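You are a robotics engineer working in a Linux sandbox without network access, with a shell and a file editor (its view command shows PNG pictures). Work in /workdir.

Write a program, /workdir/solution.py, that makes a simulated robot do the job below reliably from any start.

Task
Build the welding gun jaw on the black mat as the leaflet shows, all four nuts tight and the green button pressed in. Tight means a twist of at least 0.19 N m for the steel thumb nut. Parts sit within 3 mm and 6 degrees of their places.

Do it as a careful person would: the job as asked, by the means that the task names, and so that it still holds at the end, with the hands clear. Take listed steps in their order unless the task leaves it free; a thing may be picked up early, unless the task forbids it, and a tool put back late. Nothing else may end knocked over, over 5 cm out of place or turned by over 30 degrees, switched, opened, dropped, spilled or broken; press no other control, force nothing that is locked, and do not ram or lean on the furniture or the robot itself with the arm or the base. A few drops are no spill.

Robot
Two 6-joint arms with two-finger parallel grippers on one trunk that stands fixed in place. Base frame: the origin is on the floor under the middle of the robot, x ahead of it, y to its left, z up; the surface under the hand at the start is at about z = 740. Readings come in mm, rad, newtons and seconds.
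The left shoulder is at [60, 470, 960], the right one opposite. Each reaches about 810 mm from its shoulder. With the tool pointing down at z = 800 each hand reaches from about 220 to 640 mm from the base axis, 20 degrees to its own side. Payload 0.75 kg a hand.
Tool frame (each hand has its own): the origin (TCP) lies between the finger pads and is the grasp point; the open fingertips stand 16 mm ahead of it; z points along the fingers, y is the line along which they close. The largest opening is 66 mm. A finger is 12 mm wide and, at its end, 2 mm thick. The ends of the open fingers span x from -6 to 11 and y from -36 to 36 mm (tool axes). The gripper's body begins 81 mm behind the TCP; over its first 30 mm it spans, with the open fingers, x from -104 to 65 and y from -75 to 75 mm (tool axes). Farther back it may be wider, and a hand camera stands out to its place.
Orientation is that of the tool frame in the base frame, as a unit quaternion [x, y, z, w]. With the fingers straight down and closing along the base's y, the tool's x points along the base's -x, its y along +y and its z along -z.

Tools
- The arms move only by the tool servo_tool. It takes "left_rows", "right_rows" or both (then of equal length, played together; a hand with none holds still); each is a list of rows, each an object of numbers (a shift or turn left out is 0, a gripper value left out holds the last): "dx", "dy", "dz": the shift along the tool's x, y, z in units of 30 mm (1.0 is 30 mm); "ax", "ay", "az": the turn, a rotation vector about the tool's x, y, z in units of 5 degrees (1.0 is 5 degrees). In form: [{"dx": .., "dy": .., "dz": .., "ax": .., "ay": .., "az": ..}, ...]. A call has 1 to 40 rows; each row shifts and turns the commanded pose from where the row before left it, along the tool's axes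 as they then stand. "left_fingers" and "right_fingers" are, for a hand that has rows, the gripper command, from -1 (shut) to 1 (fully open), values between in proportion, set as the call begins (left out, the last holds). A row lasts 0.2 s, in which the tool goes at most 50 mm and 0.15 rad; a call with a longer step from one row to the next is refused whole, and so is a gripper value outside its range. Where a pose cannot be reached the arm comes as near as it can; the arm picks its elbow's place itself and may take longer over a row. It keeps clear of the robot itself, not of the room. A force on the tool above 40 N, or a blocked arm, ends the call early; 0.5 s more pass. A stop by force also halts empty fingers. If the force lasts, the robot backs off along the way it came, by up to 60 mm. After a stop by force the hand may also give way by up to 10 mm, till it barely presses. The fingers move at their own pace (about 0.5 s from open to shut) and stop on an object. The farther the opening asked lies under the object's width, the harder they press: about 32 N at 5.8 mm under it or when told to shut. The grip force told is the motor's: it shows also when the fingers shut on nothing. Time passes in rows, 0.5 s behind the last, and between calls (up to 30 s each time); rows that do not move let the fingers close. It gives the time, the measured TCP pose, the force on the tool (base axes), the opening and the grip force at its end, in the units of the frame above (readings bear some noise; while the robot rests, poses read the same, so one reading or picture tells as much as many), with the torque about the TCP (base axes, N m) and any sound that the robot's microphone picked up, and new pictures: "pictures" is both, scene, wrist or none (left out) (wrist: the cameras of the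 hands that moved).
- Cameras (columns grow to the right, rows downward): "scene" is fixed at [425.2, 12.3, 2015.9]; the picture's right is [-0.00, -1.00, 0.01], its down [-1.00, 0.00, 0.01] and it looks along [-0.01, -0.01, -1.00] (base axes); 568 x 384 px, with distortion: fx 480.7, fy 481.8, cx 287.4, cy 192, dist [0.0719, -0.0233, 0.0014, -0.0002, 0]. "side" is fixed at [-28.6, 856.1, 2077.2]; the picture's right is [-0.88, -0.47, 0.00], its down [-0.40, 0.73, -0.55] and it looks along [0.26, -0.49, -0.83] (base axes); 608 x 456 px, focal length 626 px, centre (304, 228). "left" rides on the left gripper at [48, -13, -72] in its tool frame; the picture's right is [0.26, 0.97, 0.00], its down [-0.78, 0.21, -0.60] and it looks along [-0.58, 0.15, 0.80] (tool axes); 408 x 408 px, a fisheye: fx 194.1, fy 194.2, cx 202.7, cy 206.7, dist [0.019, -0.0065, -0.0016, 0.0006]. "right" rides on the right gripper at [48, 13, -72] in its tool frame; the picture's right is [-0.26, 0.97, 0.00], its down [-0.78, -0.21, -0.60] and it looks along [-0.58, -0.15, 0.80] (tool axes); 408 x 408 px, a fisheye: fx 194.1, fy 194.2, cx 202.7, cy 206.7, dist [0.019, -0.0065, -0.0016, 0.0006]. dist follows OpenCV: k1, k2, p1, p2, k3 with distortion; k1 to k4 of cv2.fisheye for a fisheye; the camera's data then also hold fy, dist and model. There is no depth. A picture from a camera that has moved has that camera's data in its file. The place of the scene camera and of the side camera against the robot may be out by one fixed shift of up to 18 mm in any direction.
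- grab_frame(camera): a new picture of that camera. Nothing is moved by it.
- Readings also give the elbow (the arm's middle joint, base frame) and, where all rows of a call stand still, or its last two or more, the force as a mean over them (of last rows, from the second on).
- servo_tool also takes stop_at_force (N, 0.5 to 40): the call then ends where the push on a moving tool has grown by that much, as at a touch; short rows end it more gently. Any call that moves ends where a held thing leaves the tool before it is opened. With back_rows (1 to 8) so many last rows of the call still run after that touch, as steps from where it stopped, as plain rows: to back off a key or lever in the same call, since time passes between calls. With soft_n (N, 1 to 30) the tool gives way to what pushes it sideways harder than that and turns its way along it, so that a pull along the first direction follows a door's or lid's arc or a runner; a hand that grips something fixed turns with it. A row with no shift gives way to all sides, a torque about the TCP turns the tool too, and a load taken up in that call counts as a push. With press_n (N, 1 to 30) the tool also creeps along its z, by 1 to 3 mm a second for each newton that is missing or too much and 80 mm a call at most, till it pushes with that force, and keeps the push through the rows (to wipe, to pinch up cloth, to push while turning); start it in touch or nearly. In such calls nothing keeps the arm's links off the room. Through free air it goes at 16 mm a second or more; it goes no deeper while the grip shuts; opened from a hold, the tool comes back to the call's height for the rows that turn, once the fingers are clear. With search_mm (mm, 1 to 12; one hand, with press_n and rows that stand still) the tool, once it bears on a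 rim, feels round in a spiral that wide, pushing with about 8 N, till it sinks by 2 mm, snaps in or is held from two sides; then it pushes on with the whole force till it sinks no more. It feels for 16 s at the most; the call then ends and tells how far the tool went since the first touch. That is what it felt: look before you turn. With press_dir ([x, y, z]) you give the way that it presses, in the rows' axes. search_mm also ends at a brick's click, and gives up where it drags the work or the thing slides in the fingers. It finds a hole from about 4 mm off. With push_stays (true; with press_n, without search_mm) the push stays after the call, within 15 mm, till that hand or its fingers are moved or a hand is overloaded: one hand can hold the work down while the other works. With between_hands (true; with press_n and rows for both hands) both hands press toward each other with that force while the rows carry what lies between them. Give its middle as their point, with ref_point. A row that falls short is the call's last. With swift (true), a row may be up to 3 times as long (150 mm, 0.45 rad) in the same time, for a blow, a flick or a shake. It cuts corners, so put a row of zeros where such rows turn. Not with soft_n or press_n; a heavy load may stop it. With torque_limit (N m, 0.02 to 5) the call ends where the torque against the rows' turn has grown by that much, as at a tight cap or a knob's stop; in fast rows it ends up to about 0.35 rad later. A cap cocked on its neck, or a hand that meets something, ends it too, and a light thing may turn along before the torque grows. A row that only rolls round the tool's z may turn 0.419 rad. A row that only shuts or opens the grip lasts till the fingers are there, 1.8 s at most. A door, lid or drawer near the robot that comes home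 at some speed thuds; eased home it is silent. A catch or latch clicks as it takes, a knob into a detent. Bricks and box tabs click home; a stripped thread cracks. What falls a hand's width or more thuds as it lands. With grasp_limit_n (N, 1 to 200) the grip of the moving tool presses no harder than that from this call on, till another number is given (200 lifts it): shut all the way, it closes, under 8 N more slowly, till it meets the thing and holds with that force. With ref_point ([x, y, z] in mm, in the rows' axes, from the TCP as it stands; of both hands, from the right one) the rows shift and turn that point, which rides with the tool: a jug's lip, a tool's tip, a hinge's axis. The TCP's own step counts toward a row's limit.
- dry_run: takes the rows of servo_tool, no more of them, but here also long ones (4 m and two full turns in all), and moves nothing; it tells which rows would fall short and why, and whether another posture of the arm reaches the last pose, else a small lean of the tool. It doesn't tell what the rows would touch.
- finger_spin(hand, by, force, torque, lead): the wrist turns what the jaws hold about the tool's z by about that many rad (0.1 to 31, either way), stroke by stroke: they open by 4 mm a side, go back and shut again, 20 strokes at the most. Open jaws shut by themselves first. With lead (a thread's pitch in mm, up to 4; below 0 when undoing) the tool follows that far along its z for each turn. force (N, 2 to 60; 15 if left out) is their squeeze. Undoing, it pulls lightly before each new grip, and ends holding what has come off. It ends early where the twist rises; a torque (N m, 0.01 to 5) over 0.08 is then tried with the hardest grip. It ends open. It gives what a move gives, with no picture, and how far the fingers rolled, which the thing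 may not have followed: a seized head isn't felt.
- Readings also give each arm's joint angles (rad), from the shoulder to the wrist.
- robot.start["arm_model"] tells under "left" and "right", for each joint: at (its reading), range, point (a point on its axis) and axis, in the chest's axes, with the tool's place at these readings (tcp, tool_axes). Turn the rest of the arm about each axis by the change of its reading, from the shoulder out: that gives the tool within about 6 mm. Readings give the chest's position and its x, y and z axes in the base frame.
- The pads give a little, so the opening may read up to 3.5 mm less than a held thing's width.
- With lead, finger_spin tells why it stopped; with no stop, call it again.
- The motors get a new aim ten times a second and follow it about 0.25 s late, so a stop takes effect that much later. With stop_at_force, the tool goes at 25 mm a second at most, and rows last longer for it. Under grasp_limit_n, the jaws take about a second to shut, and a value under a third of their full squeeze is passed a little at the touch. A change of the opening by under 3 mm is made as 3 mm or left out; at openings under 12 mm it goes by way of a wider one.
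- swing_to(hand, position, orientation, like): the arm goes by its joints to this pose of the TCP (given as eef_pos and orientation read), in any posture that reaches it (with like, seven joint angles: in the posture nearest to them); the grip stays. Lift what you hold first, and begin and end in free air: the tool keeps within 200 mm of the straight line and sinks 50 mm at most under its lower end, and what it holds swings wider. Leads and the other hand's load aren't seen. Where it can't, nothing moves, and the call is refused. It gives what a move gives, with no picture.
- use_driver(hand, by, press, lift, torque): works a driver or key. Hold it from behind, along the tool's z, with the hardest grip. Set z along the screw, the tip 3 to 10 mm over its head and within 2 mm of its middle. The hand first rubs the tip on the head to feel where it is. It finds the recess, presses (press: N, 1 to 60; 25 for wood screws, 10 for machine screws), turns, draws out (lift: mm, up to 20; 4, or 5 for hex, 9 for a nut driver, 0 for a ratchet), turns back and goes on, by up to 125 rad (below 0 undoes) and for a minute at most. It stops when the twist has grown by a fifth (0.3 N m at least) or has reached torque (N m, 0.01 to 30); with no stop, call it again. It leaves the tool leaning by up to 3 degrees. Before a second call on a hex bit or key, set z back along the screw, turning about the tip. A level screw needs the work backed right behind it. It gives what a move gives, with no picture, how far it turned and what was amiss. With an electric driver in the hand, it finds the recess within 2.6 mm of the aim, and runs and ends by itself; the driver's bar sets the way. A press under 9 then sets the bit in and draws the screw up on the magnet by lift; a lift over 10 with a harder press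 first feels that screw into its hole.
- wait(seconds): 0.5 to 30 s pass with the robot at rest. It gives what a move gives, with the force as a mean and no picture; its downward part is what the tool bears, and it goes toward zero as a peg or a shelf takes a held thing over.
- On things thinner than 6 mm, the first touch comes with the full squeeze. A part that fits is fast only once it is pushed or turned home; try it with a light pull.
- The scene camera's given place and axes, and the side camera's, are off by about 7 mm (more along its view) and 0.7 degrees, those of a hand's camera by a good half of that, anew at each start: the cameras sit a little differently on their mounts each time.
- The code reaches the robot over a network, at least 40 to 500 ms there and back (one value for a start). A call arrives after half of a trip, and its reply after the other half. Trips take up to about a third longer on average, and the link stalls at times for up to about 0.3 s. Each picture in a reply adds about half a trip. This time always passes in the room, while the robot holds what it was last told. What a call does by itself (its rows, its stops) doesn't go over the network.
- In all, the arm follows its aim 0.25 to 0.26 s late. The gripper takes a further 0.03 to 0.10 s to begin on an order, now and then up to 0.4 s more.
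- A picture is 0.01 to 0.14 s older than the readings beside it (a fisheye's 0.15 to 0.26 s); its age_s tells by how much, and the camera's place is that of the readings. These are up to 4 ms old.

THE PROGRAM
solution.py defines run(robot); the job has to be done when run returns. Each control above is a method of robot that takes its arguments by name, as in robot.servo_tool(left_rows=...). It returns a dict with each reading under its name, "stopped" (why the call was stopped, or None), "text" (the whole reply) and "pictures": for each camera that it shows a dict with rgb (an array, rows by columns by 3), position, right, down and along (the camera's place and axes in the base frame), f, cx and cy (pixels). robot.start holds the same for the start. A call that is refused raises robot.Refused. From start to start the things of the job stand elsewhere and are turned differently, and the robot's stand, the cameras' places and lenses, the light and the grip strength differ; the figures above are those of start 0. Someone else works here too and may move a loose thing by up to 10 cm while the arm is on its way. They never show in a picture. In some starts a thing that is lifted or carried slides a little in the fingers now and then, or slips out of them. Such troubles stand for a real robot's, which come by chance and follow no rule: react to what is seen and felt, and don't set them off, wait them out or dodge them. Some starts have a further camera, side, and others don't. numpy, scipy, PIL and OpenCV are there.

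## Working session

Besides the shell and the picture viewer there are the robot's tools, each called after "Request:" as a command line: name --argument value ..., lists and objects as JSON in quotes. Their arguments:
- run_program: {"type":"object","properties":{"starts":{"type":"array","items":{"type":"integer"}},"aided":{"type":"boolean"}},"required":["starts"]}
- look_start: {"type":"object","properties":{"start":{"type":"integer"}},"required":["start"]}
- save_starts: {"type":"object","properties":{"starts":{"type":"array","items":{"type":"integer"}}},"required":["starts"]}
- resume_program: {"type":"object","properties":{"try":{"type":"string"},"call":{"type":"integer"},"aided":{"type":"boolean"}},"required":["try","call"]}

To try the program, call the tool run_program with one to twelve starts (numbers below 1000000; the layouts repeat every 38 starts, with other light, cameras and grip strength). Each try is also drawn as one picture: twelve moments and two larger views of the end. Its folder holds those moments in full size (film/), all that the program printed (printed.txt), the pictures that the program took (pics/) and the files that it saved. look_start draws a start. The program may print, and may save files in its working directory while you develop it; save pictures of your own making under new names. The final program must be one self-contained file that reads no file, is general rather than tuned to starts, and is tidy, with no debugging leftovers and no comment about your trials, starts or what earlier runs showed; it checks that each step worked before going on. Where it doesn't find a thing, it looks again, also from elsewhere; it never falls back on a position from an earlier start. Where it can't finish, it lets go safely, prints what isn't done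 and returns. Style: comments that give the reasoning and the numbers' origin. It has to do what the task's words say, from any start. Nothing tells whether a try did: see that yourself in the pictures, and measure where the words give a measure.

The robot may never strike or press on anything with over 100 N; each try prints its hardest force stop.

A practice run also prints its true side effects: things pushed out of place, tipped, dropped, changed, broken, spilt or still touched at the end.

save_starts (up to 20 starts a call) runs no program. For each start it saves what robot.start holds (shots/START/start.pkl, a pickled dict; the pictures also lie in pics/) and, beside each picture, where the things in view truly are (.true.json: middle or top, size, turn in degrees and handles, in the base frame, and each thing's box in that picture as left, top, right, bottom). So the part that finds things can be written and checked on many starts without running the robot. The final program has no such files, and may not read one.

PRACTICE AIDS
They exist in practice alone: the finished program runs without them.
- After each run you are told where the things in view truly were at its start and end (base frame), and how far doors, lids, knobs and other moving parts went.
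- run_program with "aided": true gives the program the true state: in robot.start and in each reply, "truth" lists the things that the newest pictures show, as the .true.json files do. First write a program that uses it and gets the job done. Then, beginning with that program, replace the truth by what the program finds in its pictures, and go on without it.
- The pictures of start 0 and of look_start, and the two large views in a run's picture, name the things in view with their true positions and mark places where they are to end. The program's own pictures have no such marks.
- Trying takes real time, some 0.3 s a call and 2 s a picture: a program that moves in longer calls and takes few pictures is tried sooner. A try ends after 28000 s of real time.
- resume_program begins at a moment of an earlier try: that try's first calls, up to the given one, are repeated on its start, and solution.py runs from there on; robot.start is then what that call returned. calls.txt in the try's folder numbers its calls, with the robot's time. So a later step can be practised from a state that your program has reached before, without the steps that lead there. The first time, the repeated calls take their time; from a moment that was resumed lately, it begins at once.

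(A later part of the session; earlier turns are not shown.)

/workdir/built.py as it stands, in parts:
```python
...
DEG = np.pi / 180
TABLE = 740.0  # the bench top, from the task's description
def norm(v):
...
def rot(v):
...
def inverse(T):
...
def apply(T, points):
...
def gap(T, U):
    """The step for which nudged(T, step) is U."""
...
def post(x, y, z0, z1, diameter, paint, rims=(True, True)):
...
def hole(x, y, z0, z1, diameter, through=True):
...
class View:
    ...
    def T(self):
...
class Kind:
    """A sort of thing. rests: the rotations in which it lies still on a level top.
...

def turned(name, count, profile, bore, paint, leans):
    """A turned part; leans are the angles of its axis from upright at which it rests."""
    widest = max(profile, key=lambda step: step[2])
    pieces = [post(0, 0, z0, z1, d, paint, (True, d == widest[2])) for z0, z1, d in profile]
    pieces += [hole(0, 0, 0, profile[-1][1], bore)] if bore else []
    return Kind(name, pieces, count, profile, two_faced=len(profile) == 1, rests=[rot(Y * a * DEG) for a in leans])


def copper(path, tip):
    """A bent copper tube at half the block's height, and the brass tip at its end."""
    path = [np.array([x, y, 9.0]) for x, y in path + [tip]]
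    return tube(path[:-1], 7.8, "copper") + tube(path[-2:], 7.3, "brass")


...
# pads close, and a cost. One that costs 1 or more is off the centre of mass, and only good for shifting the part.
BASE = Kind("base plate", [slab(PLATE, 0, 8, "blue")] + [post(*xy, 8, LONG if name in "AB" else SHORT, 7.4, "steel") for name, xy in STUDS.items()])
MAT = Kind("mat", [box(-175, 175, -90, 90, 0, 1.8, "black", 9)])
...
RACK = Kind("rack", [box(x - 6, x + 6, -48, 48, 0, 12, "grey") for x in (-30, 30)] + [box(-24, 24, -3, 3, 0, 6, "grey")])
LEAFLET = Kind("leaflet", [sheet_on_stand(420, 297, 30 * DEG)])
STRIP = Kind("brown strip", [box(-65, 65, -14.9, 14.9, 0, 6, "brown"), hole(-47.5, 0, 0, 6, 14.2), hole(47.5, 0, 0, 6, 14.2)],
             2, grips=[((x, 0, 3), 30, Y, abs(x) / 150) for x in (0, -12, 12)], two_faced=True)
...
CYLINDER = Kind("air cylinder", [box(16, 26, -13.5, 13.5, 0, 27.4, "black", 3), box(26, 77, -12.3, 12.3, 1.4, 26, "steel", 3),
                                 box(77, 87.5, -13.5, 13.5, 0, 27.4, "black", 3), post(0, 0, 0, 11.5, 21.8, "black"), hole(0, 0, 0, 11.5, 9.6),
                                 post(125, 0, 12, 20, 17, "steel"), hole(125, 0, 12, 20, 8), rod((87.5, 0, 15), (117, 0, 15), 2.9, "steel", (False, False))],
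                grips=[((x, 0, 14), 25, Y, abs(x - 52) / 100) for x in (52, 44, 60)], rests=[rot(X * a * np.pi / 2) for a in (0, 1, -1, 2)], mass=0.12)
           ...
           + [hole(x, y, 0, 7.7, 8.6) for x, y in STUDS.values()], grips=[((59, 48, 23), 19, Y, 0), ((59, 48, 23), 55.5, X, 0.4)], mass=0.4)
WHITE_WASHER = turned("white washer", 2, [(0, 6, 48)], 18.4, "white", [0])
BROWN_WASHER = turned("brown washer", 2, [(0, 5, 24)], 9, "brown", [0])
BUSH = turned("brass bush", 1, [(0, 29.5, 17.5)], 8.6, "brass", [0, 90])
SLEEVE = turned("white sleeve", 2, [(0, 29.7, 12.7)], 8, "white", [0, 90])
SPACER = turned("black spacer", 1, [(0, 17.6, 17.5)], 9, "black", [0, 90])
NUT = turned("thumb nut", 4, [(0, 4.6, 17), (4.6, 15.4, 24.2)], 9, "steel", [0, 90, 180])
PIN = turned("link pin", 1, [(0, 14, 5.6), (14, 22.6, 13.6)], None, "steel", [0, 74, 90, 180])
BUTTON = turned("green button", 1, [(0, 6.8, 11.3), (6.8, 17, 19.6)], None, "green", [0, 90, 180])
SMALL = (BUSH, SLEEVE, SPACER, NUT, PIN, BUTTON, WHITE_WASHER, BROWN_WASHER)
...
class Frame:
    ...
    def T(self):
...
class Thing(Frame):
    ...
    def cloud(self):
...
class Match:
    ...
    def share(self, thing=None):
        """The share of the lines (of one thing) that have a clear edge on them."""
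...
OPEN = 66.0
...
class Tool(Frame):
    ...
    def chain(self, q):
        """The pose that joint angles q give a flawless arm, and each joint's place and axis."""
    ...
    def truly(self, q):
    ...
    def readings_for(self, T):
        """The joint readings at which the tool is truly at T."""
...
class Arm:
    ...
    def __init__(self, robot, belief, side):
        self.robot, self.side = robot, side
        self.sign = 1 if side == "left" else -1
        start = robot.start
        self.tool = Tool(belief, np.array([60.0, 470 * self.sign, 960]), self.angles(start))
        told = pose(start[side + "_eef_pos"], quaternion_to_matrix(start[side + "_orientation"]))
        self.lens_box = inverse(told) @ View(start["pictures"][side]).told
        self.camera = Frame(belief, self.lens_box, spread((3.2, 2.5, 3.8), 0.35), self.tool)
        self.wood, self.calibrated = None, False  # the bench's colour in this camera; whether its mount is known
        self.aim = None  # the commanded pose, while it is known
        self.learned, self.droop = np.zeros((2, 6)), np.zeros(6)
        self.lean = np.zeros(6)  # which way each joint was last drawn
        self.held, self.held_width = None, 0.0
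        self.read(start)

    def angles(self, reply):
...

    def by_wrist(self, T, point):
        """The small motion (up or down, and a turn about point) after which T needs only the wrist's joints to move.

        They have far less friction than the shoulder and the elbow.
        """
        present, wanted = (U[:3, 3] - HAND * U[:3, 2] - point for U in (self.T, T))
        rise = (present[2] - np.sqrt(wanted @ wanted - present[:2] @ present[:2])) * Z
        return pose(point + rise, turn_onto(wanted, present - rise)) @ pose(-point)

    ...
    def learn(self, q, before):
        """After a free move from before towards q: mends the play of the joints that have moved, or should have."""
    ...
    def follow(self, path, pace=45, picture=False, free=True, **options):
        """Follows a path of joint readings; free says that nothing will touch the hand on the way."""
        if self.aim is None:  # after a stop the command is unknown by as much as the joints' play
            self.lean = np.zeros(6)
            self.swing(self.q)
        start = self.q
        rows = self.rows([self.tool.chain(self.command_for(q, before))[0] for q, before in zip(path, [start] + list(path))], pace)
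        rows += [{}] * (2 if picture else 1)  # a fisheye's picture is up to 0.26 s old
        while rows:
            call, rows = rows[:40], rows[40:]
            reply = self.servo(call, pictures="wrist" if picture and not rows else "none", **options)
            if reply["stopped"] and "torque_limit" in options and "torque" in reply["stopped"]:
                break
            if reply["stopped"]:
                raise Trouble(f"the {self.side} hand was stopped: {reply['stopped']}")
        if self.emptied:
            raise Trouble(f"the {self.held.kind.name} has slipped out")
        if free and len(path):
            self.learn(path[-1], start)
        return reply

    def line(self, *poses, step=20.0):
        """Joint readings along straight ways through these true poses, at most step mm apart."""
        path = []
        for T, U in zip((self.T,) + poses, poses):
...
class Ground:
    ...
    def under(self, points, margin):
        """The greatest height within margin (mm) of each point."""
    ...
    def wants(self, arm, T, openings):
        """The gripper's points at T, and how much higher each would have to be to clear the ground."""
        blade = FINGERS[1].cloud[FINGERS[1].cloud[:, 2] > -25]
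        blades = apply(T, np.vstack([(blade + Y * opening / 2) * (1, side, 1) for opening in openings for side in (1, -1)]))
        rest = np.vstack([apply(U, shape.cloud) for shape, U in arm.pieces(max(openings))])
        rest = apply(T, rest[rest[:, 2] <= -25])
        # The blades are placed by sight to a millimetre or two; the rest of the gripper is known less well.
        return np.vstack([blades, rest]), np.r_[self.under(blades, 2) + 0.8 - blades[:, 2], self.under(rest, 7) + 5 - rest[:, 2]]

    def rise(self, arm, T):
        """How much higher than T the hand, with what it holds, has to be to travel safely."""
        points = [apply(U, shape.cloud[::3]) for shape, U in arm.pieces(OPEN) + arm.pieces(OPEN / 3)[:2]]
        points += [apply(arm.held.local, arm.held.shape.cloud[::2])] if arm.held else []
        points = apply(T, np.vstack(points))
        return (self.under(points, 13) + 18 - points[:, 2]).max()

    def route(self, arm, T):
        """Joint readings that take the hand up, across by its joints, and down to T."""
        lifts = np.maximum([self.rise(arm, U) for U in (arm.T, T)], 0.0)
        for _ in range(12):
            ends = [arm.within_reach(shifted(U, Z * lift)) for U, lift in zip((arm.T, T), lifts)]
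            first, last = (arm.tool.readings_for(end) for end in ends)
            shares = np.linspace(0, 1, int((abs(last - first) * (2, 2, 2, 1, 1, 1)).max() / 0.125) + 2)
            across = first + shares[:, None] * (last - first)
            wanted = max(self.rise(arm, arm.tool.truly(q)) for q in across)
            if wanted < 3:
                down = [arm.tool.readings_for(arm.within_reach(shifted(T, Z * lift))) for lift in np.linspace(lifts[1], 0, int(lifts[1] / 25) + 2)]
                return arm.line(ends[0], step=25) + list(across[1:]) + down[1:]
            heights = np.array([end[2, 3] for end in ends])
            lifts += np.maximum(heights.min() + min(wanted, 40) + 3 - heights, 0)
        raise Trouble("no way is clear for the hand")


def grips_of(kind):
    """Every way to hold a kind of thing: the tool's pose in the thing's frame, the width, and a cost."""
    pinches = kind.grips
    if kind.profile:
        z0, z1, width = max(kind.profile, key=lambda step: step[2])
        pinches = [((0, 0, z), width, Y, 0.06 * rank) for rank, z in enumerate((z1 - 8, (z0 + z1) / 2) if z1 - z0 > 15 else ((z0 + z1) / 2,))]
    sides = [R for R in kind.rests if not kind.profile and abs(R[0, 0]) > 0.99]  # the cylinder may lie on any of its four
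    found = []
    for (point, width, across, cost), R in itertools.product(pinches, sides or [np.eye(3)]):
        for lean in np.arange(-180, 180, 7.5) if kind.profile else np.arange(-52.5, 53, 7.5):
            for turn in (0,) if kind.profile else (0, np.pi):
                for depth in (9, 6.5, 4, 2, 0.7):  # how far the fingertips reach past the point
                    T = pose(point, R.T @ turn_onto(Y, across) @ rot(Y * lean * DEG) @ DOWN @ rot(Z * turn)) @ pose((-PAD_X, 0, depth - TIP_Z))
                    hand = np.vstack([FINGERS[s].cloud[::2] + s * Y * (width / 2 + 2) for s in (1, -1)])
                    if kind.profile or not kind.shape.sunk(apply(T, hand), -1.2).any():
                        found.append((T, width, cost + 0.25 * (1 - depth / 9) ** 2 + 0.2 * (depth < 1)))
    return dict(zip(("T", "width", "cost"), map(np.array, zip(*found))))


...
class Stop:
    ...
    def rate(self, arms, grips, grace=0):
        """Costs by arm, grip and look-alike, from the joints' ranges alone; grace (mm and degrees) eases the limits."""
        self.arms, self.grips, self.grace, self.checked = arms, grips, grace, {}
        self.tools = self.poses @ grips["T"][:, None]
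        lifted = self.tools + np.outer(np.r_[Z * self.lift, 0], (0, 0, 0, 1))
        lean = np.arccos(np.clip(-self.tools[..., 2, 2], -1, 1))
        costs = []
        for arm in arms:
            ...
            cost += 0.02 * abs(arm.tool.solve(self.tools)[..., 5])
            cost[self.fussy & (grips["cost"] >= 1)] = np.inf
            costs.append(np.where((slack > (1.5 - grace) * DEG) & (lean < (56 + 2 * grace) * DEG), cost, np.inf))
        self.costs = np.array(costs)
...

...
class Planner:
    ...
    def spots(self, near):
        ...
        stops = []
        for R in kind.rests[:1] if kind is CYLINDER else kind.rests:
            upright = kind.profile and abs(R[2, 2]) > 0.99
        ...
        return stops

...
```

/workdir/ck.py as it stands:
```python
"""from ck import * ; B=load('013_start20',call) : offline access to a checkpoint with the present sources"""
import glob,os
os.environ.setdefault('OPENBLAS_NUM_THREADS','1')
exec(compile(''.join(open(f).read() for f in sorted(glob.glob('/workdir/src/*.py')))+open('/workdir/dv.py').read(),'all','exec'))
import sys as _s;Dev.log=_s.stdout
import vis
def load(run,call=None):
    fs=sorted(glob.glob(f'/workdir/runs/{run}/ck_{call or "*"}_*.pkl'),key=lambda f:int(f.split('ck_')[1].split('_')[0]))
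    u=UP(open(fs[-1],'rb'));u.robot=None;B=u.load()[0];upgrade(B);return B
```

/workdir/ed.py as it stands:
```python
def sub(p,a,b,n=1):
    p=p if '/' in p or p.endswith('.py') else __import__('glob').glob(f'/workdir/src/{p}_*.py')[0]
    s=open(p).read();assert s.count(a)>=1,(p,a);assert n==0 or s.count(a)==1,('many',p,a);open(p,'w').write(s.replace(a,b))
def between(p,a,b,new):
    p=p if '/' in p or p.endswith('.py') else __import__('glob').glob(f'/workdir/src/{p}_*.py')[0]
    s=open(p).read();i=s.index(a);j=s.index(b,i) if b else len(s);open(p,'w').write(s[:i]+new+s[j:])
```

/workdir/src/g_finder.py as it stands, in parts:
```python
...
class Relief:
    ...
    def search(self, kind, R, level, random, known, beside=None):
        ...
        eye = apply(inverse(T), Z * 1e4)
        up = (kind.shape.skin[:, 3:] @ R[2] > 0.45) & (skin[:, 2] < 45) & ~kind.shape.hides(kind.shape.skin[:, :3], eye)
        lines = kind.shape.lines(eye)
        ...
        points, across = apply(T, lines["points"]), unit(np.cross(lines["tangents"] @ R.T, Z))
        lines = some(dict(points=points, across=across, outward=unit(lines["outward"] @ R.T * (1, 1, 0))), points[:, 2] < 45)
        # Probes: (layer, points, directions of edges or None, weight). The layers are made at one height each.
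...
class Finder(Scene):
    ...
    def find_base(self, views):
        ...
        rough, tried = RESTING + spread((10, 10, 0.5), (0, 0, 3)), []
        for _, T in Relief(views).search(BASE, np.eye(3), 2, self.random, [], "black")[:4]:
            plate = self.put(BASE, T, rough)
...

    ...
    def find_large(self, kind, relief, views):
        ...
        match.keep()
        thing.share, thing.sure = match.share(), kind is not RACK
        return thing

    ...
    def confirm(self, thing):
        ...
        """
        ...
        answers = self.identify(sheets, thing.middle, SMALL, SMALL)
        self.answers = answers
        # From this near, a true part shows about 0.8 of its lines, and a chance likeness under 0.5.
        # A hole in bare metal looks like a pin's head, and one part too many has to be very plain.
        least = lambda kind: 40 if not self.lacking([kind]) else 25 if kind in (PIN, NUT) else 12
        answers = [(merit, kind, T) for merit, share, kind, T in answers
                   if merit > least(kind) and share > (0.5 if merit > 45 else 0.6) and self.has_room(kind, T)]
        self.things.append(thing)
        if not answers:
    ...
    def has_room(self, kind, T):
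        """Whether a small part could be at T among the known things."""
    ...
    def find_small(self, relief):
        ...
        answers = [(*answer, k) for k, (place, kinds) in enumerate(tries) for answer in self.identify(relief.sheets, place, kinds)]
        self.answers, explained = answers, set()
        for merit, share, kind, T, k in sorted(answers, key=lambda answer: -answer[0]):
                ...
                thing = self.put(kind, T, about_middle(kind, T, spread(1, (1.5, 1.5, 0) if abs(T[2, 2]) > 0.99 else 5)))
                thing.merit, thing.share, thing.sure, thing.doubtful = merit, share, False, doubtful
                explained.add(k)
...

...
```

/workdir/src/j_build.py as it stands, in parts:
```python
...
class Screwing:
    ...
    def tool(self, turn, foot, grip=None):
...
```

```bash
cd /workdir; for s in 2 30; do grep -n 'made\|TIGHT\|SEAT 1[5-9]\|stroke' runs/040_start$s/log.txt | cut -c1-120 | awk 'NR<=75' ; echo; done | head -150
```

```text
586:[445 1518s] SEAT 15 thumb nut
602:[456 1546s] SEAT 15 thumb nut
605:[457 1547s]   stroke left lean 1 arc 322 cpu0.3
611:[461 1567s]    made 322 M0.00 F[ 0.1 -0.5 -0.4] w23.3 32.9
615:[465 1589s]    made 322 M0.00 F[0.6 0.2 3.8] w23.3 33.3
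619:[469 1612s]    made 322 M0.02 F[-0.3 -2.1  9.3] w23.7 32.9
623:[473 1635s]    made 322 M0.01 F[0.9 0.9 8. ] w23.7 33.2
627:[477 1657s]    made 322 M0.03 F[-1.7  1.7  5.2] w23.3 33.3
631:[485 1683s]    made 322 M0.07 F[ 0.1 -0.3 -0.1] w23.3 32.8
635:[495 1712s]    made 322 M0.25 F[ 3.6 -4.1 -0.6] w23.3 33.6
639:[505 1731s]    made 105 M0.32 F[-3.3  4.2 -7.2] w23.7 33.1
640:[506 1733s]   TIGHT 0.32 foot 1.2
641:[506 1733s] SEAT 16 thumb nut
657:[518 1771s] SEAT 16 thumb nut
660:[519 1772s]   stroke right lean 1 arc 322 cpu0.3
666:[527 1805s]    made 322 M0.04 F[-3.3 -4.2  0.4] w23.3 33.0
670:[532 1830s]    made 322 M0.00 F[-1.3 -2.2  7. ] w23.7 33.3
674:[536 1856s]    made 322 M0.05 F[ -7.8 -11.3   2.9] w23.7 33.7
678:[542 1883s]    made 322 M0.00 F[-2.  -2.3  0.5] w23.3 32.8
682:[547 1908s]    made 322 M0.02 F[2.1 2.6 0.1] w23.3 32.8
686:[556 1936s]    made 322 M0.06 F[ -6.8 -11.7   2.3] w23.7 32.7
690:[565 1964s]    made 322 M0.31 F[1.9 3.4 2.6] w23.3 32.9
694:[576 1984s]    made 105 M0.33 F[3.7 1.8 2.1] w23.7 33.2
695:[577 1986s]   TIGHT 0.33 foot 0.8
696:[577 1986s] SEAT 17 thumb nut
807:[632 2167s] SEAT 17 thumb nut
810:[633 2168s]   stroke right lean 15 arc 127 cpu0.2
816:[636 2181s]    made 127 M0.00 F[-4.6 -5.9  0.2] w23.7 33.6
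820:[638 2193s]    made 127 M0.00 F[-1.8 -4.1 -0.3] w23.3 33.5
824:[640 2204s]    made 127 M0.00 F[-4.  -6.1  1.9] w23.3 33.4
828:[642 2215s]    made 127 M0.01 F[-5.4 -6.7  1.4] w23.7 33.2
832:[644 2226s]    made 127 M0.00 F[-4.2 -5.6  0.2] w23.7 32.5
836:[646 2236s]    made 127 M0.00 F[-3.  -4.   0.2] w23.7 33.1
840:[648 2248s]    made 127 M0.00 F[-3.2 -4.5  0.1] w23.3 32.5
844:[650 2259s]    made 127 M0.00 F[-5.9 -6.7  0.4] w23.3 33.1
848:[652 2271s]    made 127 M0.01 F[-6.1 -7.9  1.4] w23.7 32.6
852:[654 2281s]    made 127 M0.02 F[-3.6 -5.1  0.9] w23.7 32.9
856:[656 2293s]    made 127 M0.01 F[-5.8 -7.   0.3] w23.3 33.4
860:[658 2304s]    made 127 M0.00 F[-3.4 -4.2  0.6] w23.3 33.2
864:[660 2315s]    made 127 M0.01 F[-2.3 -4.1 -0.2] w23.7 33.3
868:[666 2329s]    made 127 M0.03 F[-2.6 -4.6  0.1] w23.7 33.3
872:[672 2344s]    made 127 M0.02 F[-6.1 -5.6  3. ] w23.3 33.0
876:[678 2359s]    made 127 M0.03 F[-3.8 -4.8  1. ] w23.3 33.2
880:[684 2374s]    made 127 M0.01 F[-3.3 -5.7 -0.1] w23.3 33.1
884:[690 2389s]    made 127 M0.26 F[-4.1 -5.7  1.2] w23.3 33.6
888:[700 2405s]    made 105 M0.27 F[-4.3 -5.6  0.4] w23.7 33.1
889:[701 2408s]   TIGHT 0.27 foot 1.5
890:[701 2408s] SEAT 18 thumb nut
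964:[767 2659s] SEAT 18 thumb nut
967:[768 2660s]   stroke left lean 10 arc 157 cpu0.2
973:[771 2672s]    made 157 M0.00 F[-10.7   8.1   2.3] w23.7 33.1
977:[773 2684s]    made 157 M0.02 F[-8.9  6.8  1.4] w23.7 33.5
981:[775 2698s]    made 157 M0.00 F[-10.1   7.5   1.3] w23.3 33.3
985:[777 2710s]    made 157 M0.00 F[-10.4   8.7   0.5] w23.3 33.0
989:[779 2723s]    made 157 M0.03 F[-7.8  5.7  0.2] w23.7 33.2
993:[781 2735s]    made 157 M0.01 F[-9.2  7.6 -0.4] w23.7 32.9
997:[783 2747s]    made 157 M0.04 F[-8.4  6.7  0.9] w23.7 32.9
1001:[785 2759s]    made 157 M0.00 F[-8.6  6.   0.8] w23.3 33.1
1005:[787 2773s]    made 157 M0.03 F[-9.4  6.8  1.3] w23.3 33.4
1009:[789 2785s]    made 157 M0.01 F[-10.2   9.4   1. ] w23.7 33.1
1013:[795 2801s]    made 157 M0.03 F[-7.1  6.   2.8] w23.7 33.1
1017:[801 2816s]    made 157 M0.02 F[-8.5  6.3  0.3] w23.3 33.1
1021:[807 2832s]    made 157 M0.04 F[-9.2  7.8  0.6] w23.3 32.9
1025:[813 2848s]    made 157 M0.33 F[-10.3   7.6   0.6] w23.7 33.2
1029:[823 2866s]    made 105 M0.27 F[-7.8  5.1  1.9] w23.7 33.2
1030:[824 2868s]   TIGHT 0.33 foot 1.1
1031:[824 2868s]   stroke left lean 1 arc 322 cpu0.3
1037:[835 2887s]    made 105 M0.24 F[-1.   2.3 -1.9] w23.3 32.7
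1041:[845 2904s]    made 105 M0.32 F[ 4.6 -3.7 -2.3] w23.3 32.9
1042:[846 2906s]   TIGHT 0.32 foot 1.0
1043:[846 2906s]   stroke right lean 1 arc 322 cpu0.3
1050:[851 2925s]    made 45 M0.00 F[3.7 3.7 4.7] w23.3 33.3
1054:[862 2941s]    made 105 M0.31 F[-0.8  0.9  2.6] w23.3 33.2
1061:[872 2959s]   stroke right lean 1 arc 322 cpu0.3
1073:[878 2972s]   stroke right lean 1 arc 322 cpu0.3

460:[357 1144s] SEAT 15 thumb nut
479:[371 1190s] SEAT 15 thumb nut
482:[372 1192s]   stroke left lean 1 arc 322 cpu0.3
488:[378 1220s]    made 322 M0.01 F[-1.4  0.4 -0.4] w23.7 31.5
492:[383 1244s]    made 322 M0.00 F[-1.1  0.7  2.5] w24.1 30.7
496:[388 1270s]    made 322 M0.00 F[ 4.1 -6.3  5.8] w23.3 31.5
500:[393 1296s]    made 322 M0.00 F[ 0.8 -1.   3.4] w23.3 30.7
504:[398 1320s]    made 322 M0.02 F[ 0.5 -2.3  5.7] w23.7 30.9
508:[407 1347s]    made 322 M0.06 F[-9.5  8.6  3.6] w23.7 31.0
512:[416 1375s]    made 322 M0.27 F[ 2.9 -4.5 -0.2] w23.3 30.8
516:[427 1396s]    made 105 M0.25 F[ 0.3 -0.1  4.5] w23.7 30.4
517:[428 1398s]   TIGHT 0.27 foot 1.2
518:[428 1398s] SEAT 16 thumb nut
534:[440 1437s] SEAT 16 thumb nut
537:[441 1438s]   stroke right lean 1 arc 322 cpu0.3
543:[448 1471s]    made 322 M0.01 F[-2.7 -1.1  0.3] w23.3 30.7
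547:[453 1496s]    made 322 M0.00 F[-2.4 -3.   2.8] w23.3 30.9
551:[458 1520s]    made 322 M0.00 F[-0.9 -0.4  6.1] w23.7 30.6
555:[462 1542s]    made 322 M0.00 F[1.2 0.7 7.8] w23.3 30.9
559:[467 1566s]    made 322 M0.01 F[-2.8 -3.5  7. ] w23.3 30.8
563:[476 1593s]    made 322 M0.01 F[-1.5  0.7 -8.6] w23.7 30.7
567:[485 1623s]    made 322 M0.25 F[ 0.5  2.2 -6. ] w23.7 31.4
571:[496 1643s]    made 105 M0.25 F[3.1 4.3 0.6] w23.7 30.5
572:[497 1646s]   TIGHT 0.25 foot 1.4
573:[497 1646s] SEAT 17 thumb nut
589:[511 1685s] SEAT 17 thumb nut
592:[512 1686s]   stroke right lean 10 arc 180 cpu0.2
598:[518 1713s]    made 180 M0.02 F[-3.7 -3.9 -0.6] w23.3 31.1
602:[520 1728s]    made 180 M0.02 F[-5.1 -3.6  1.2] w23.3 31.5
606:[522 1741s]    made 180 M0.02 F[-7.1 -6.8  2. ] w23.3 31.1
610:[524 1754s]    made 180 M0.00 F[-5.5 -5.2  0.5] w23.3 31.0
614:[526 1768s]    made 180 M0.00 F[-4.8 -5.1 -0.2] w23.3 30.6
618:[528 1782s]    made 180 M0.01 F[-5.2 -4.3 -0.1] w23.3 31.3
622:[530 1795s]    made 180 M0.03 F[-2.7 -3.5  0. ] w23.3 31.0
626:[532 1812s]    made 180 M0.01 F[-2.5 -4.2 -0.2] w23.3 31.0
630:[534 1826s]    made 180 M0.00 F[-3.8 -3.4  0.1] w23.3 31.2
634:[536 1841s]    made 180 M0.01 F[-5.6 -4.6  0.9] w23.3 30.6
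638:[542 1858s]    made 180 M0.00 F[-5.7 -5.8  0.7] w23.3 32.0
642:[548 1876s]    made 180 M0.03 F[-7.5 -6.9  2.7] w23.3 30.8
646:[554 1894s]    made 180 M0.26 F[-5.3 -5.2  1.5] w23.7 30.5
650:[564 1912s]    made 105 M0.28 F[-6.4 -5.   1.7] w23.3 30.7
651:[565 1914s]   TIGHT 0.28 foot 1.8
652:[565 1914s] SEAT 18 thumb nut
668:[578 1954s] SEAT 18 thumb nut
671:[579 1955s]   stroke left lean 20 arc 105 cpu0.2
677:[582 1965s]    made 105 M0.03 F[-9.4  7.5  1.4] w23.3 30.9
681:[584 1976s]    made 105 M0.03 F[-6.9  5.7 -0.1] w23.7 30.8
685:[586 1986s]    made 105 M0.00 F[-4.3  4.   1.6] w23.3 31.2
689:[588 1996s]    made 105 M0.02 F[-6.9  6.3  1.1] w24.1 31.0
693:[590 2008s]    made 105 M0.03 F[-4.4  4.5 -0.7] w23.3 31.5
697:[592 2018s]    made 105 M0.00 F[-4.7  4.   0.4] w24.1 30.6
701:[594 2029s]    made 105 M0.01 F[-7.5  6.7  0.3] w23.3 31.0
705:[596 2040s]    made 105 M0.01 F[-4.2  4.1  0.1] w23.7 30.9
709:[598 2050s]    made 105 M0.00 F[ 4.3 -3.8  9.2] w23.3 31.0
713:[600 2059s]    made 105 M0.01 F[-8.5  5.7  0.8] w24.1 31.2
717:[602 2069s]    made 105 M0.03 F[-7.   5.6 -0.6] w23.3 31.4
721:[604 2078s]    made 105 M0.06 F[-7.9  6.4  0.1] w24.1 30.9
725:[606 2088s]    made 105 M0.05 F[-8.2  4.8  0.3] w23.3 30.7
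729:[608 2098s]    made 105 M0.04 F[-8.9  7.   1.4] w24.1 31.5
733:[610 2107s]    made 105 M0.02 F[-6.3  5.6 -0.4] w23.3 30.9
737:[616 2120s]    made 105 M0.04 F[-6.3  5.1  0.9] w24.1 31.1
741:[622 2133s]    made 105 M0.02 F[-5.7  3.2  1. ] w23.3 30.9
745:[628 2148s]    made 105 M0.05 F[-5.7  4.9  1.8] w24.1 31.4
749:[634 2163s]    made 105 M0.02 F[-3.5  1.8  0.2] w23.3 31.4
753:[640 2177s]    made 105 M0.15 F[-4.   2.8  0.1] w23.3 30.8
757:[650 2195s]    made 105 M0.28 F[-2.3 -1.4 -1. ] w23.3 31.1
761:[660 2212s]    made 105 M0.32 F[-2.4 -0.8 -0.9] w23.7 31.0
762:[661 2215s]   TIGHT 0.32 foot 1.4
763:[661 2215s]   stroke left lean 1 arc 322 cpu0.2
769:[673 2236s]    made 105 M0.32 F[ 4.2 -4.5  0.3] w23.3 31.1
776:[681 2253s]   stroke left lean 1 arc 322 cpu0.3
788:[687 2266s]   stroke left lean 1 arc 322 cpu0.3
800:[693 2276s]   stroke left lean 1 arc 322 cpu0.3
807:[707 2296s]    made 105 M0.04 F[-3.6  3.2  7.3] w0.0 24.0
```

```bash
cd /workdir; for s in 30 2; do grep  "TRUE {\|TIGHT\|SEAT 1[5-9]" runs/040_start$s/log.txt | cut -c1-150 | awk '{k=$0; sub(/^[^]]*\]/,"",k); if(k!=p) print; p=k}' | awk 'NR<=12 || /TIGHT|SEAT/ || NR%3==0' | head -48 ; echo; done
```

```text
[357 1144s] SEAT 15 thumb nut
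[375 1206s]     TRUE {'top': (-90, 0, [781.0, 821.0])}
[417 1382s]     TRUE {'top': (-90, 0, [781.0, 822.0])}
[428 1398s]   TIGHT 0.27 foot 1.2
[428 1398s] SEAT 16 thumb nut
[445 1457s]     TRUE {'top': (-90, 0, [781.0, 822.0])}
[455 1507s]     TRUE {'top': (-89, 0, [781.0, 822.0])}
[497 1646s]   TIGHT 0.25 foot 1.4
[497 1646s] SEAT 17 thumb nut
[516 1704s]     TRUE {'top': (-89, 0, [781.0, 822.0])}
[529 1788s]     TRUE {'top': (-90, 0, [781.0, 822.0])}
[565 1914s]   TIGHT 0.28 foot 1.8
[565 1914s] SEAT 18 thumb nut
[587 1991s]     TRUE {'top': (-91, 0, [781.0, 822.0])}
[635 2168s]     TRUE {'top': (-94, 0, [781.0, 822.0])}
[661 2215s]   TIGHT 0.32 foot 1.4
[682 2257s]     TRUE {'top': (-91, 0, [781.0, 821.0])}
[724 2328s]     TRUE {'top': (-88, 0, [781.0, 822.0])}
[743 2361s]     TRUE {'top': (-82, 0, [781.0, 821.0])}
[780 2425s]     TRUE {'top': (-79, 0, [781.0, 821.0])}
[813 2477s]     TRUE {'top': (-75, 0, [781.0, 821.0])}
[844 2529s]     TRUE {'top': (-72, 0, [781.0, 822.0])}
[877 2582s]     TRUE {'top': (-70, 0, [781.0, 822.0])}
[949 2701s]     TRUE {'top': (-68, 0, [781.0, 821.0])}

[445 1518s] SEAT 15 thumb nut
[458 1554s]     TRUE {'top': (-93, 0, [781.0, 821.0])}
[496 1719s]     TRUE {'top': (-92, 0, [781.0, 822.0])}
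[506 1733s]   TIGHT 0.32 foot 1.2
[506 1733s] SEAT 16 thumb nut
[523 1791s]     TRUE {'top': (-93, 0, [781.0, 822.0])}
[538 1868s]     TRUE {'top': (-92, 0, [781.0, 822.0])}
[558 1947s]     TRUE {'top': (-91, 0, [781.0, 822.0])}
[566 1972s]     TRUE {'top': (-90, 0, [781.0, 822.0])}
[577 1986s]   TIGHT 0.33 foot 0.8
[577 1986s] SEAT 17 thumb nut
[634 2173s]     TRUE {'top': (-90, 0, [781.0, 822.0])}
[701 2408s]   TIGHT 0.27 foot 1.5
[701 2408s] SEAT 18 thumb nut
[774 2690s]     TRUE {'top': (-92, 0, [781.0, 822.0])}
[824 2868s]   TIGHT 0.33 foot 1.1
[846 2906s]   TIGHT 0.32 foot 1.0
[849 2919s]     TRUE {'top': (-93, 0, [781.0, 821.0])}
```

```bash
cd /workdir; grep -l "'A':" runs/*/log.txt; f=$(grep -l "'B':" runs/*/log.txt | tail -1); echo $f; grep  "TRUE {\|TIGHT\|SEAT 1[5-9]\|made" $f | cut -c1-150 | head -90
```

```text
runs/034_start1/log.txt
runs/035_start1/log.txt
runs/035_start1/log.txt
[431 0s] SEAT 17 thumb nut
[435 1489s]     TRUE {'A': (-89, 794), 'B': (168, 794), 'P': (51, 797), 'top': (-88, 0, [781.0, 822.0])}
[436 1491s]     TRUE {'A': (-89, 794), 'B': (168, 794), 'P': (51, 797), 'top': (-88, 0, [781.0, 822.0])}
[437 1497s]    made 142 M0.02 F[-5.2 -6.7 -0.4] w23.5 25.3
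[438 1502s]     TRUE {'A': (-89, 794), 'B': (168, 794), 'P': (-93, 796), 'top': (-88, 0, [781.0, 822.0])}
[440 1509s]    made 142 M0.02 F[-5.2 -6.4  0.5] w23.9 25.1
[441 1515s]     TRUE {'A': (-90, 794), 'B': (167, 794), 'P': (124, 796), 'top': (-89, 0, [781.0, 822.0])}
[443 1523s]    made 142 M0.02 F[-3.3 -4.3 -1.9] w23.9 25.6
[444 1529s]     TRUE {'A': (-90, 794), 'B': (167, 794), 'P': (-16, 795), 'top': (-89, 0, [781.0, 822.0])}
[446 1536s]    made 142 M0.01 F[-4.2 -5.8 -0.7] w23.4 24.9
[447 1542s]     TRUE {'A': (-90, 794), 'B': (167, 794), 'P': (-158, 795), 'top': (-89, 0, [781.0, 822.0])}
[448 1547s]    made 142 M0.04 F[-3.8 -5.7 -0.4] w23.6 25.1
[449 1553s]     TRUE {'A': (-90, 794), 'B': (167, 794), 'P': (58, 794), 'top': (-89, 0, [781.0, 822.0])}
[450 1559s]    made 142 M0.01 F[-4.2 -5.7 -1.1] w23.9 24.9
[451 1564s]     TRUE {'A': (-90, 794), 'B': (167, 794), 'P': (-85, 794), 'top': (-89, 0, [781.0, 822.0])}
[452 1570s]    made 142 M0.02 F[-4.8 -4.8  0. ] w23.8 25.2
[453 1576s]     TRUE {'A': (-90, 794), 'B': (167, 794), 'P': (135, 793), 'top': (-89, 0, [781.0, 822.0])}
[454 1582s]    made 142 M0.00 F[-4.7 -5.2 -1.6] w23.4 25.0
[455 1587s]     TRUE {'A': (-90, 794), 'B': (167, 794), 'P': (-7, 793), 'top': (-89, 0, [781.0, 822.0])}
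[456 1593s]    made 142 M0.00 F[-6.5 -7.3 -0.3] w23.8 25.0
[457 1599s]     TRUE {'A': (-90, 794), 'B': (167, 794), 'P': (-151, 792), 'top': (-89, 0, [781.0, 822.0])}
[458 1604s]    made 142 M0.02 F[-5.5 -6.3 -0.3] w23.9 25.5
[459 1610s]     TRUE {'A': (-90, 794), 'B': (168, 794), 'P': (67, 792), 'top': (-89, 0, [781.0, 822.0])}
[460 1616s]    made 142 M0.00 F[-6.2 -6.1 -0.3] w23.6 25.2
[461 1622s]     TRUE {'A': (-87, 794), 'B': (174, 794), 'P': (-72, 791), 'top': (-90, 0, [781.0, 822.0])}
[462 1628s]    made 142 M0.02 F[-6.2 -7.9  1.1] w23.5 25.3
[463 1633s]     TRUE {'A': (-84, 794), 'B': (177, 794), 'P': (144, 791), 'top': (-90, 0, [781.0, 822.0])}
[464 1640s]    made 142 M0.02 F[-3.1 -3.2  0.1] w23.8 25.3
[465 1646s]     TRUE {'A': (-82, 794), 'B': (179, 794), 'P': (1, 790), 'top': (-90, 0, [781.0, 822.0])}
[470 1656s]    made 142 M0.04 F[-6.2 -7.2 -0.2] w23.9 25.2
[471 1661s]     TRUE {'A': (-79, 794), 'B': (-179, 794), 'P': (-140, 790), 'top': (-90, 0, [781.0, 822.0])}
[476 1670s]    made 142 M0.02 F[-3.4 -4.4 -0.2] w23.5 25.1
[477 1676s]     TRUE {'A': (-77, 794), 'B': (-177, 794), 'P': (80, 789), 'top': (-90, 0, [781.0, 822.0])}
[482 1685s]    made 142 M0.25 F[-4.1 -5.2 -0.2] w23.9 25.0
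[483 1690s]     TRUE {'A': (-77, 794), 'B': (-177, 794), 'P': (34, 789), 'top': (-90, 0, [781.0, 822.0])}
[492 1702s]    made 105 M0.21 F[-4.3 -5.5 -0.1] w23.8 25.0
[493 1704s]   TIGHT 0.25 foot 2.4
[493 1704s] SEAT 18 thumb nut
[509 1751s] SEAT 18 thumb nut
[511 1760s]     TRUE {'A': (-77, 794), 'B': (-177, 794), 'C': (88, 797), 'P': (31, 789), 'top': (-90, 0, [781.0, 822.0])}
[512 1762s]     TRUE {'A': (-77, 794), 'B': (-177, 794), 'C': (88, 797), 'P': (31, 789), 'top': (-90, 0, [781.0, 822.0])}
[514 1771s]    made 165 M0.03 F[-11.6  10.    2.3] w23.5 24.8
[515 1777s]     TRUE {'A': (-77, 794), 'B': (-177, 794), 'C': (-80, 796), 'P': (31, 789), 'top': (-91, 0, [781.0, 822.0])}
[516 1783s]    made 165 M0.03 F[-10.8   7.4   0.5] w23.9 24.7
[517 1790s]     TRUE {'A': (-77, 794), 'B': (-177, 794), 'C': (117, 795), 'P': (31, 789), 'top': (-91, 0, [781.0, 822.0])}
[518 1796s]    made 165 M0.01 F[-8.9  6.8 -1.3] w23.5 25.1
[519 1802s]     TRUE {'A': (-76, 794), 'B': (-177, 794), 'C': (-50, 795), 'P': (31, 789), 'top': (-91, 0, [781.0, 822.0])}
[520 1809s]    made 165 M0.01 F[-10.1   6.8  -0.8] w23.9 25.2
[521 1815s]     TRUE {'A': (-76, 794), 'B': (-177, 794), 'C': (146, 794), 'P': (30, 789), 'top': (-91, 0, [781.0, 822.0])}
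[522 1823s]    made 165 M0.04 F[-8.2  6.3  0.2] w23.5 24.2
[523 1829s]     TRUE {'A': (-75, 794), 'B': (-177, 794), 'C': (-20, 794), 'P': (31, 789), 'top': (-91, 0, [781.0, 822.0])}
[524 1836s]    made 165 M0.03 F[-9.4  7.   1. ] w23.9 25.2
[525 1843s]     TRUE {'A': (-74, 794), 'B': (-177, 794), 'C': (177, 793), 'P': (31, 789), 'top': (-91, 0, [781.0, 822.0])}
[526 1851s]    made 165 M0.01 F[-11.2   9.9   2. ] w23.5 25.5
[527 1857s]     TRUE {'A': (-74, 794), 'B': (-177, 794), 'C': (10, 793), 'P': (31, 789), 'top': (-91, 0, [781.0, 822.0])}
[528 1864s]    made 165 M0.00 F[-8.6  7.9  1.5] w23.9 24.9
[529 1870s]     TRUE {'A': (-75, 794), 'B': (-177, 794), 'C': (-154, 792), 'P': (31, 789), 'top': (-91, 0, [781.0, 822.0])}
[530 1879s]    made 165 M0.04 F[-11.2   7.5   1.5] w23.5 25.3
[531 1885s]     TRUE {'A': (-75, 794), 'B': (-177, 794), 'C': (39, 791), 'P': (31, 789), 'top': (-91, 0, [781.0, 822.0])}
[532 1892s]    made 165 M0.02 F[-10.    7.7  -0.5] w23.9 24.3
[533 1899s]     TRUE {'A': (-75, 794), 'B': (-177, 794), 'C': (-124, 791), 'P': (31, 789), 'top': (-91, 0, [781.0, 822.0])}
[538 1910s]    made 165 M0.06 F[-11.9   9.    0.8] w23.5 25.0
[539 1917s]     TRUE {'A': (-75, 794), 'B': (-177, 794), 'C': (69, 790), 'P': (31, 789), 'top': (-91, 0, [781.0, 822.0])}
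[544 1926s]    made 165 M0.07 F[-8.5  7.6  0.3] w23.9 25.6
[545 1932s]     TRUE {'A': (-75, 794), 'B': (-178, 794), 'C': (-94, 790), 'P': (31, 789), 'top': (-92, 0, [781.0, 822.0])}
[552 1945s]    made 165 M0.19 F[-8.9  6.5  0.3] w23.5 25.3
[553 1951s]     TRUE {'A': (-75, 794), 'B': (-178, 794), 'C': (100, 789), 'P': (31, 789), 'top': (-92, 0, [781.0, 822.0])}
[563 1965s]    made 105 M0.26 F[-8.3  6.5 -0.2] w23.4 24.8
[564 1967s]   TIGHT 0.26 foot 1.5
[564 1967s] SEAT 19 green button
[575 1995s] SEAT 19 green button
```

```bash
cd /workdir; cp -r src src_bak5; cat > e1.py <<'E'
from ed import *
# 1. rests
between('c','def turned(','def copper(','''def turned(name, count, profile, bore, paint):
    """A turned part. It rests on an end, on its side unless it is flat, or leaning on the rims of its two steps."""
    (_, step, narrow), (_, height, wide) = profile[0], profile[-1]
    leans = [0] + [np.pi / 2] * (height > 10) + [np.pi, np.arctan2(step, (wide - narrow) / 2)] * (wide > narrow)
    pieces = [post(0, 0, z0, z1, d, paint, (True, d == wide)) for z0, z1, d in profile]
    pieces += [hole(0, 0, 0, height, bore)] if bore else []
    return Kind(name, pieces, count, profile, two_faced=wide == narrow, rests=[rot(Y * lean) for lean in leans])


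''')
sub('c','"white", [0])\nBROWN','"white")\nBROWN')
sub('c','"brown", [0])','"brown")')
sub('c','"brass", [0, 90])','"brass")')
sub('c','"white", [0, 90])','"white")')
sub('c','"black", [0, 90])','"black")')
sub('c','"steel", [0, 90, 180])','"steel")')
sub('c','"steel", [0, 74, 90, 180])','"steel")')
sub('c','"green", [0, 90, 180])','"green")')
sub('h','kind.rests[:1] if kind is CYLINDER else kind.rests:','kind.rests[:1 if kind is CYLINDER else 3]:')
sub('g','''        answers = [(merit, kind, T) for merit, share, kind, T in answers
                   if merit > least(kind) and share > (0.5 if merit > 45 else 0.6) and self.has_room(kind, T)]
''','''        expected = lambda merit, kind: kind is thing.kind and not thing.doubtful and merit > 25
        answers = [(merit, kind, T) for merit, share, kind, T in answers if merit > least(kind) and self.has_room(kind, T)
                   and share > (0.4 if expected(merit, kind) else 0.5 if merit > 45 else 0.6)]
''')
sub('g','(skin[:, 2] < 45)','(skin[:, 2] < level + 43)')
sub('g','points[:, 2] < 45)','points[:, 2] < level + 43)')
sub('g','        thing.share, thing.sure = match.share(), kind is not RACK\n','        thing.sure = kind is not RACK\n')
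sub('g','thing.merit, thing.share, thing.sure, thing.doubtful = merit, share, False, doubtful','thing.sure, thing.doubtful = False, doubtful')
sub('g','        self.answers = answers\n','')
sub('g','self.answers, explained = answers, set()','explained = set()')
# 3. guard, drift, spurned
sub('e','''        self.held, self.held_width = None, 0.0
''','''        self.held, self.held_width = None, 0.0
        self.tried = []  # the tool's poses in earlier attempts at the present step
''')
sub('e','''    def by_wrist(self''','''    def barred(self, T, points):
        """How much higher each of the gripper's points at T would have to be for the robot to let it go there.

        It keeps its hands off its own platform by the joints' readings, however far off those are. The bounds are dry_run's.
        """
        if points[:, 0].min() > 240:
            return -np.inf
        read = apply(self.tool.chain(self.tool.readings_for(T))[0] @ inverse(T), points)
        return np.where(read[:, 0] < 183, 838 - read[:, 2], -np.inf)

    def by_wrist(self''')
sub('e','''        if free and len(path):
            self.learn(path[-1], start)
''','''        if free and len(path):
            # Friction leaves the tool 5 mm off at most; if it is held back by more, the robot has changed the command.
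            if norm(gap(self.tool.truly(path[-1]), self.T)[:3]) < 10:
                self.learn(path[-1], start)
            else:
                self.aim = None
''')
sub('h','''        return np.vstack([blades, rest]), np.r_[self.under(blades, 2) + 0.8 - blades[:, 2], self.under(rest, 7) + 5 - rest[:, 2]]
''','''        points = np.vstack([blades, rest])
        return points, np.maximum(np.r_[self.under(blades, 2) + 0.8, self.under(rest, 7) + 5] - points[:, 2], arm.barred(T, points))
''')
between('h','        points = [apply(U, shape.cloud[::3])','    def route(','''        points = apply(T, np.vstack([apply(U, shape.cloud[::3]) for shape, U in arm.pieces(OPEN) + arm.pieces(OPEN / 3)[:2]]))
        wanted = np.maximum(self.under(points, 13) + 18 - points[:, 2], arm.barred(T, points) + 5)
        if arm.held:  # it may swing between the pads; this allows for 20 degrees
            points = apply(T @ arm.held.local, arm.held.shape.cloud[::2])
            wanted = np.r_[wanted, self.under(points, 13) + 14 + 0.35 * norm(points - T[:3, 3]) - points[:, 2]]
        return wanted.max()

''')
sub('h','''        lifts = np.maximum([self.rise(arm, U) for U in (arm.T, T)], 0.0)
''','''        lifts = np.maximum([self.rise(arm, U) for U in (arm.T, T)], 0.0)
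        if arm.held and norm((T - arm.T)[:2, 3]) > 60:  # a load is carried above the tallest thing, known or not
            lifts = np.maximum(lifts, [TABLE + 85 - apply(U @ arm.held.local, arm.held.shape.cloud)[:, 2].min() for U in (arm.T, T)])
''')
sub('h','''            cost[self.fussy &''','''            for T in arm.tried:  # what has failed once is better done from another side, by 25 degrees or more
                cosine = ((self.tools[..., :3, :3] * T[:3, :3]).sum((-2, -1)) - 1) / 2
                cost += 0.6 * (norm(self.tools[..., :3, 3] - T[:3, 3]) < 40) * np.exp(10 * (cosine - 1))
            cost[self.fussy &''')
sub('h','''        pinches = [((0, 0, z), width, Y, 0.06 * rank) for rank, z in enumerate((z1 - 8, (z0 + z1) / 2) if z1 - z0 > 15 else ((z0 + z1) / 2,))]
''','''        heights = ((z1 - 8, 0), ((z0 + z1) / 2, 0.06), (z1 - 3.5, 0.3)) if z1 - z0 > 15 else (((z0 + z1) / 2, 0),)
        pinches = [((0, 0, z), width, Y, cost) for z, cost in heights]
''')
E
python3 e1.py && python3 - <<'E'
import os;os.chdir('/workdir')
exec(open('ck.py').read())
print([(k.name,[round(np.arccos(R[2,2])/DEG) for R in k.rests]) for k in SMALL])
E
grep -n 'answers\|\.merit\|\.share\b' dv.py t20.py t31.py dev.py | cut -c1-160
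```

```text
[('brass bush', [0, 90]), ('white sleeve', [0, 90]), ('black spacer', [0, 90]), ('thumb nut', [0, 90, 180, 52]), ('link pin', [0, 90, 180, 74]), ('green button', [0, 90, 180, 59]), ('white washer', [0]), ('brown washer', [0])]
dv.py:35:    B.scene.answers=None
dv.py:65:    m=v.steadied;say(f'   o{Dev.n} {arm.side[0]}',m and f'{m.share():.2f} s{m.surprise():.1f} n{len(m.sightings)}',f'F{arm.force} w{arm.width:.1f} z{ar
dv.py:73:spy(Finder,'confirm',lambda s,r,dt,t:say('  confirm',t.kind.name,r,t.middle.round(),[(k.name.split()[1],round(float(m)),round(float(sh),2),round(np.arc
dv.py:89:    if Dev.cf<12: s.answers=None;PK(open(f'cf_{Dev.calls}.pkl','wb')).dump((s,t))
t20.py:12:            if th.share<.78 or norm(p-tr['centre'])>8 or tilt>1.5: out.append(f"{th.kind.name[:5]} {th.share:.2f} e{norm(p-tr['centre']):.0f} t{tilt:.
t20.py:15:            if e>9 or th.merit<22 or th.share<.55 or tilt>8: out.append(f"{'WRONG ' if e>9 else ''}{th.kind.name.split()[1]} m{th.merit:.0f} {th.share
t20.py:16:        if th.kind is NUT: out.append(f"N m{th.merit:.0f} {th.share:.2f} z{th.middle[2]-740:.0f} t{tilt:.0f}")
t20.py:18:    print(s,f'{t1-t:.0f}+{time.time()-t1:.0f}s leaf {l.share:.2f}',(l.T[:2,3]-S.one(MAT).middle[:2]).round(),'rack',r and round(float(r.share),2),'LAC
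t31.py:16:                ans=[(a[2].name.split()[1],round(float(a[0])),round(float(a[1]),2),round(norm(apply(a[3],a[2].shape.middle)-p))) for a in S.answers if
t31.py:21:    for t in S.all(*SMALL): c=tuple(map(int,2*R.cells(t.middle[None])[0]));cv2.circle(im,c,14,(0,255,0),1);cv2.putText(im,f'{t.kind.name.split()[1][:3
```

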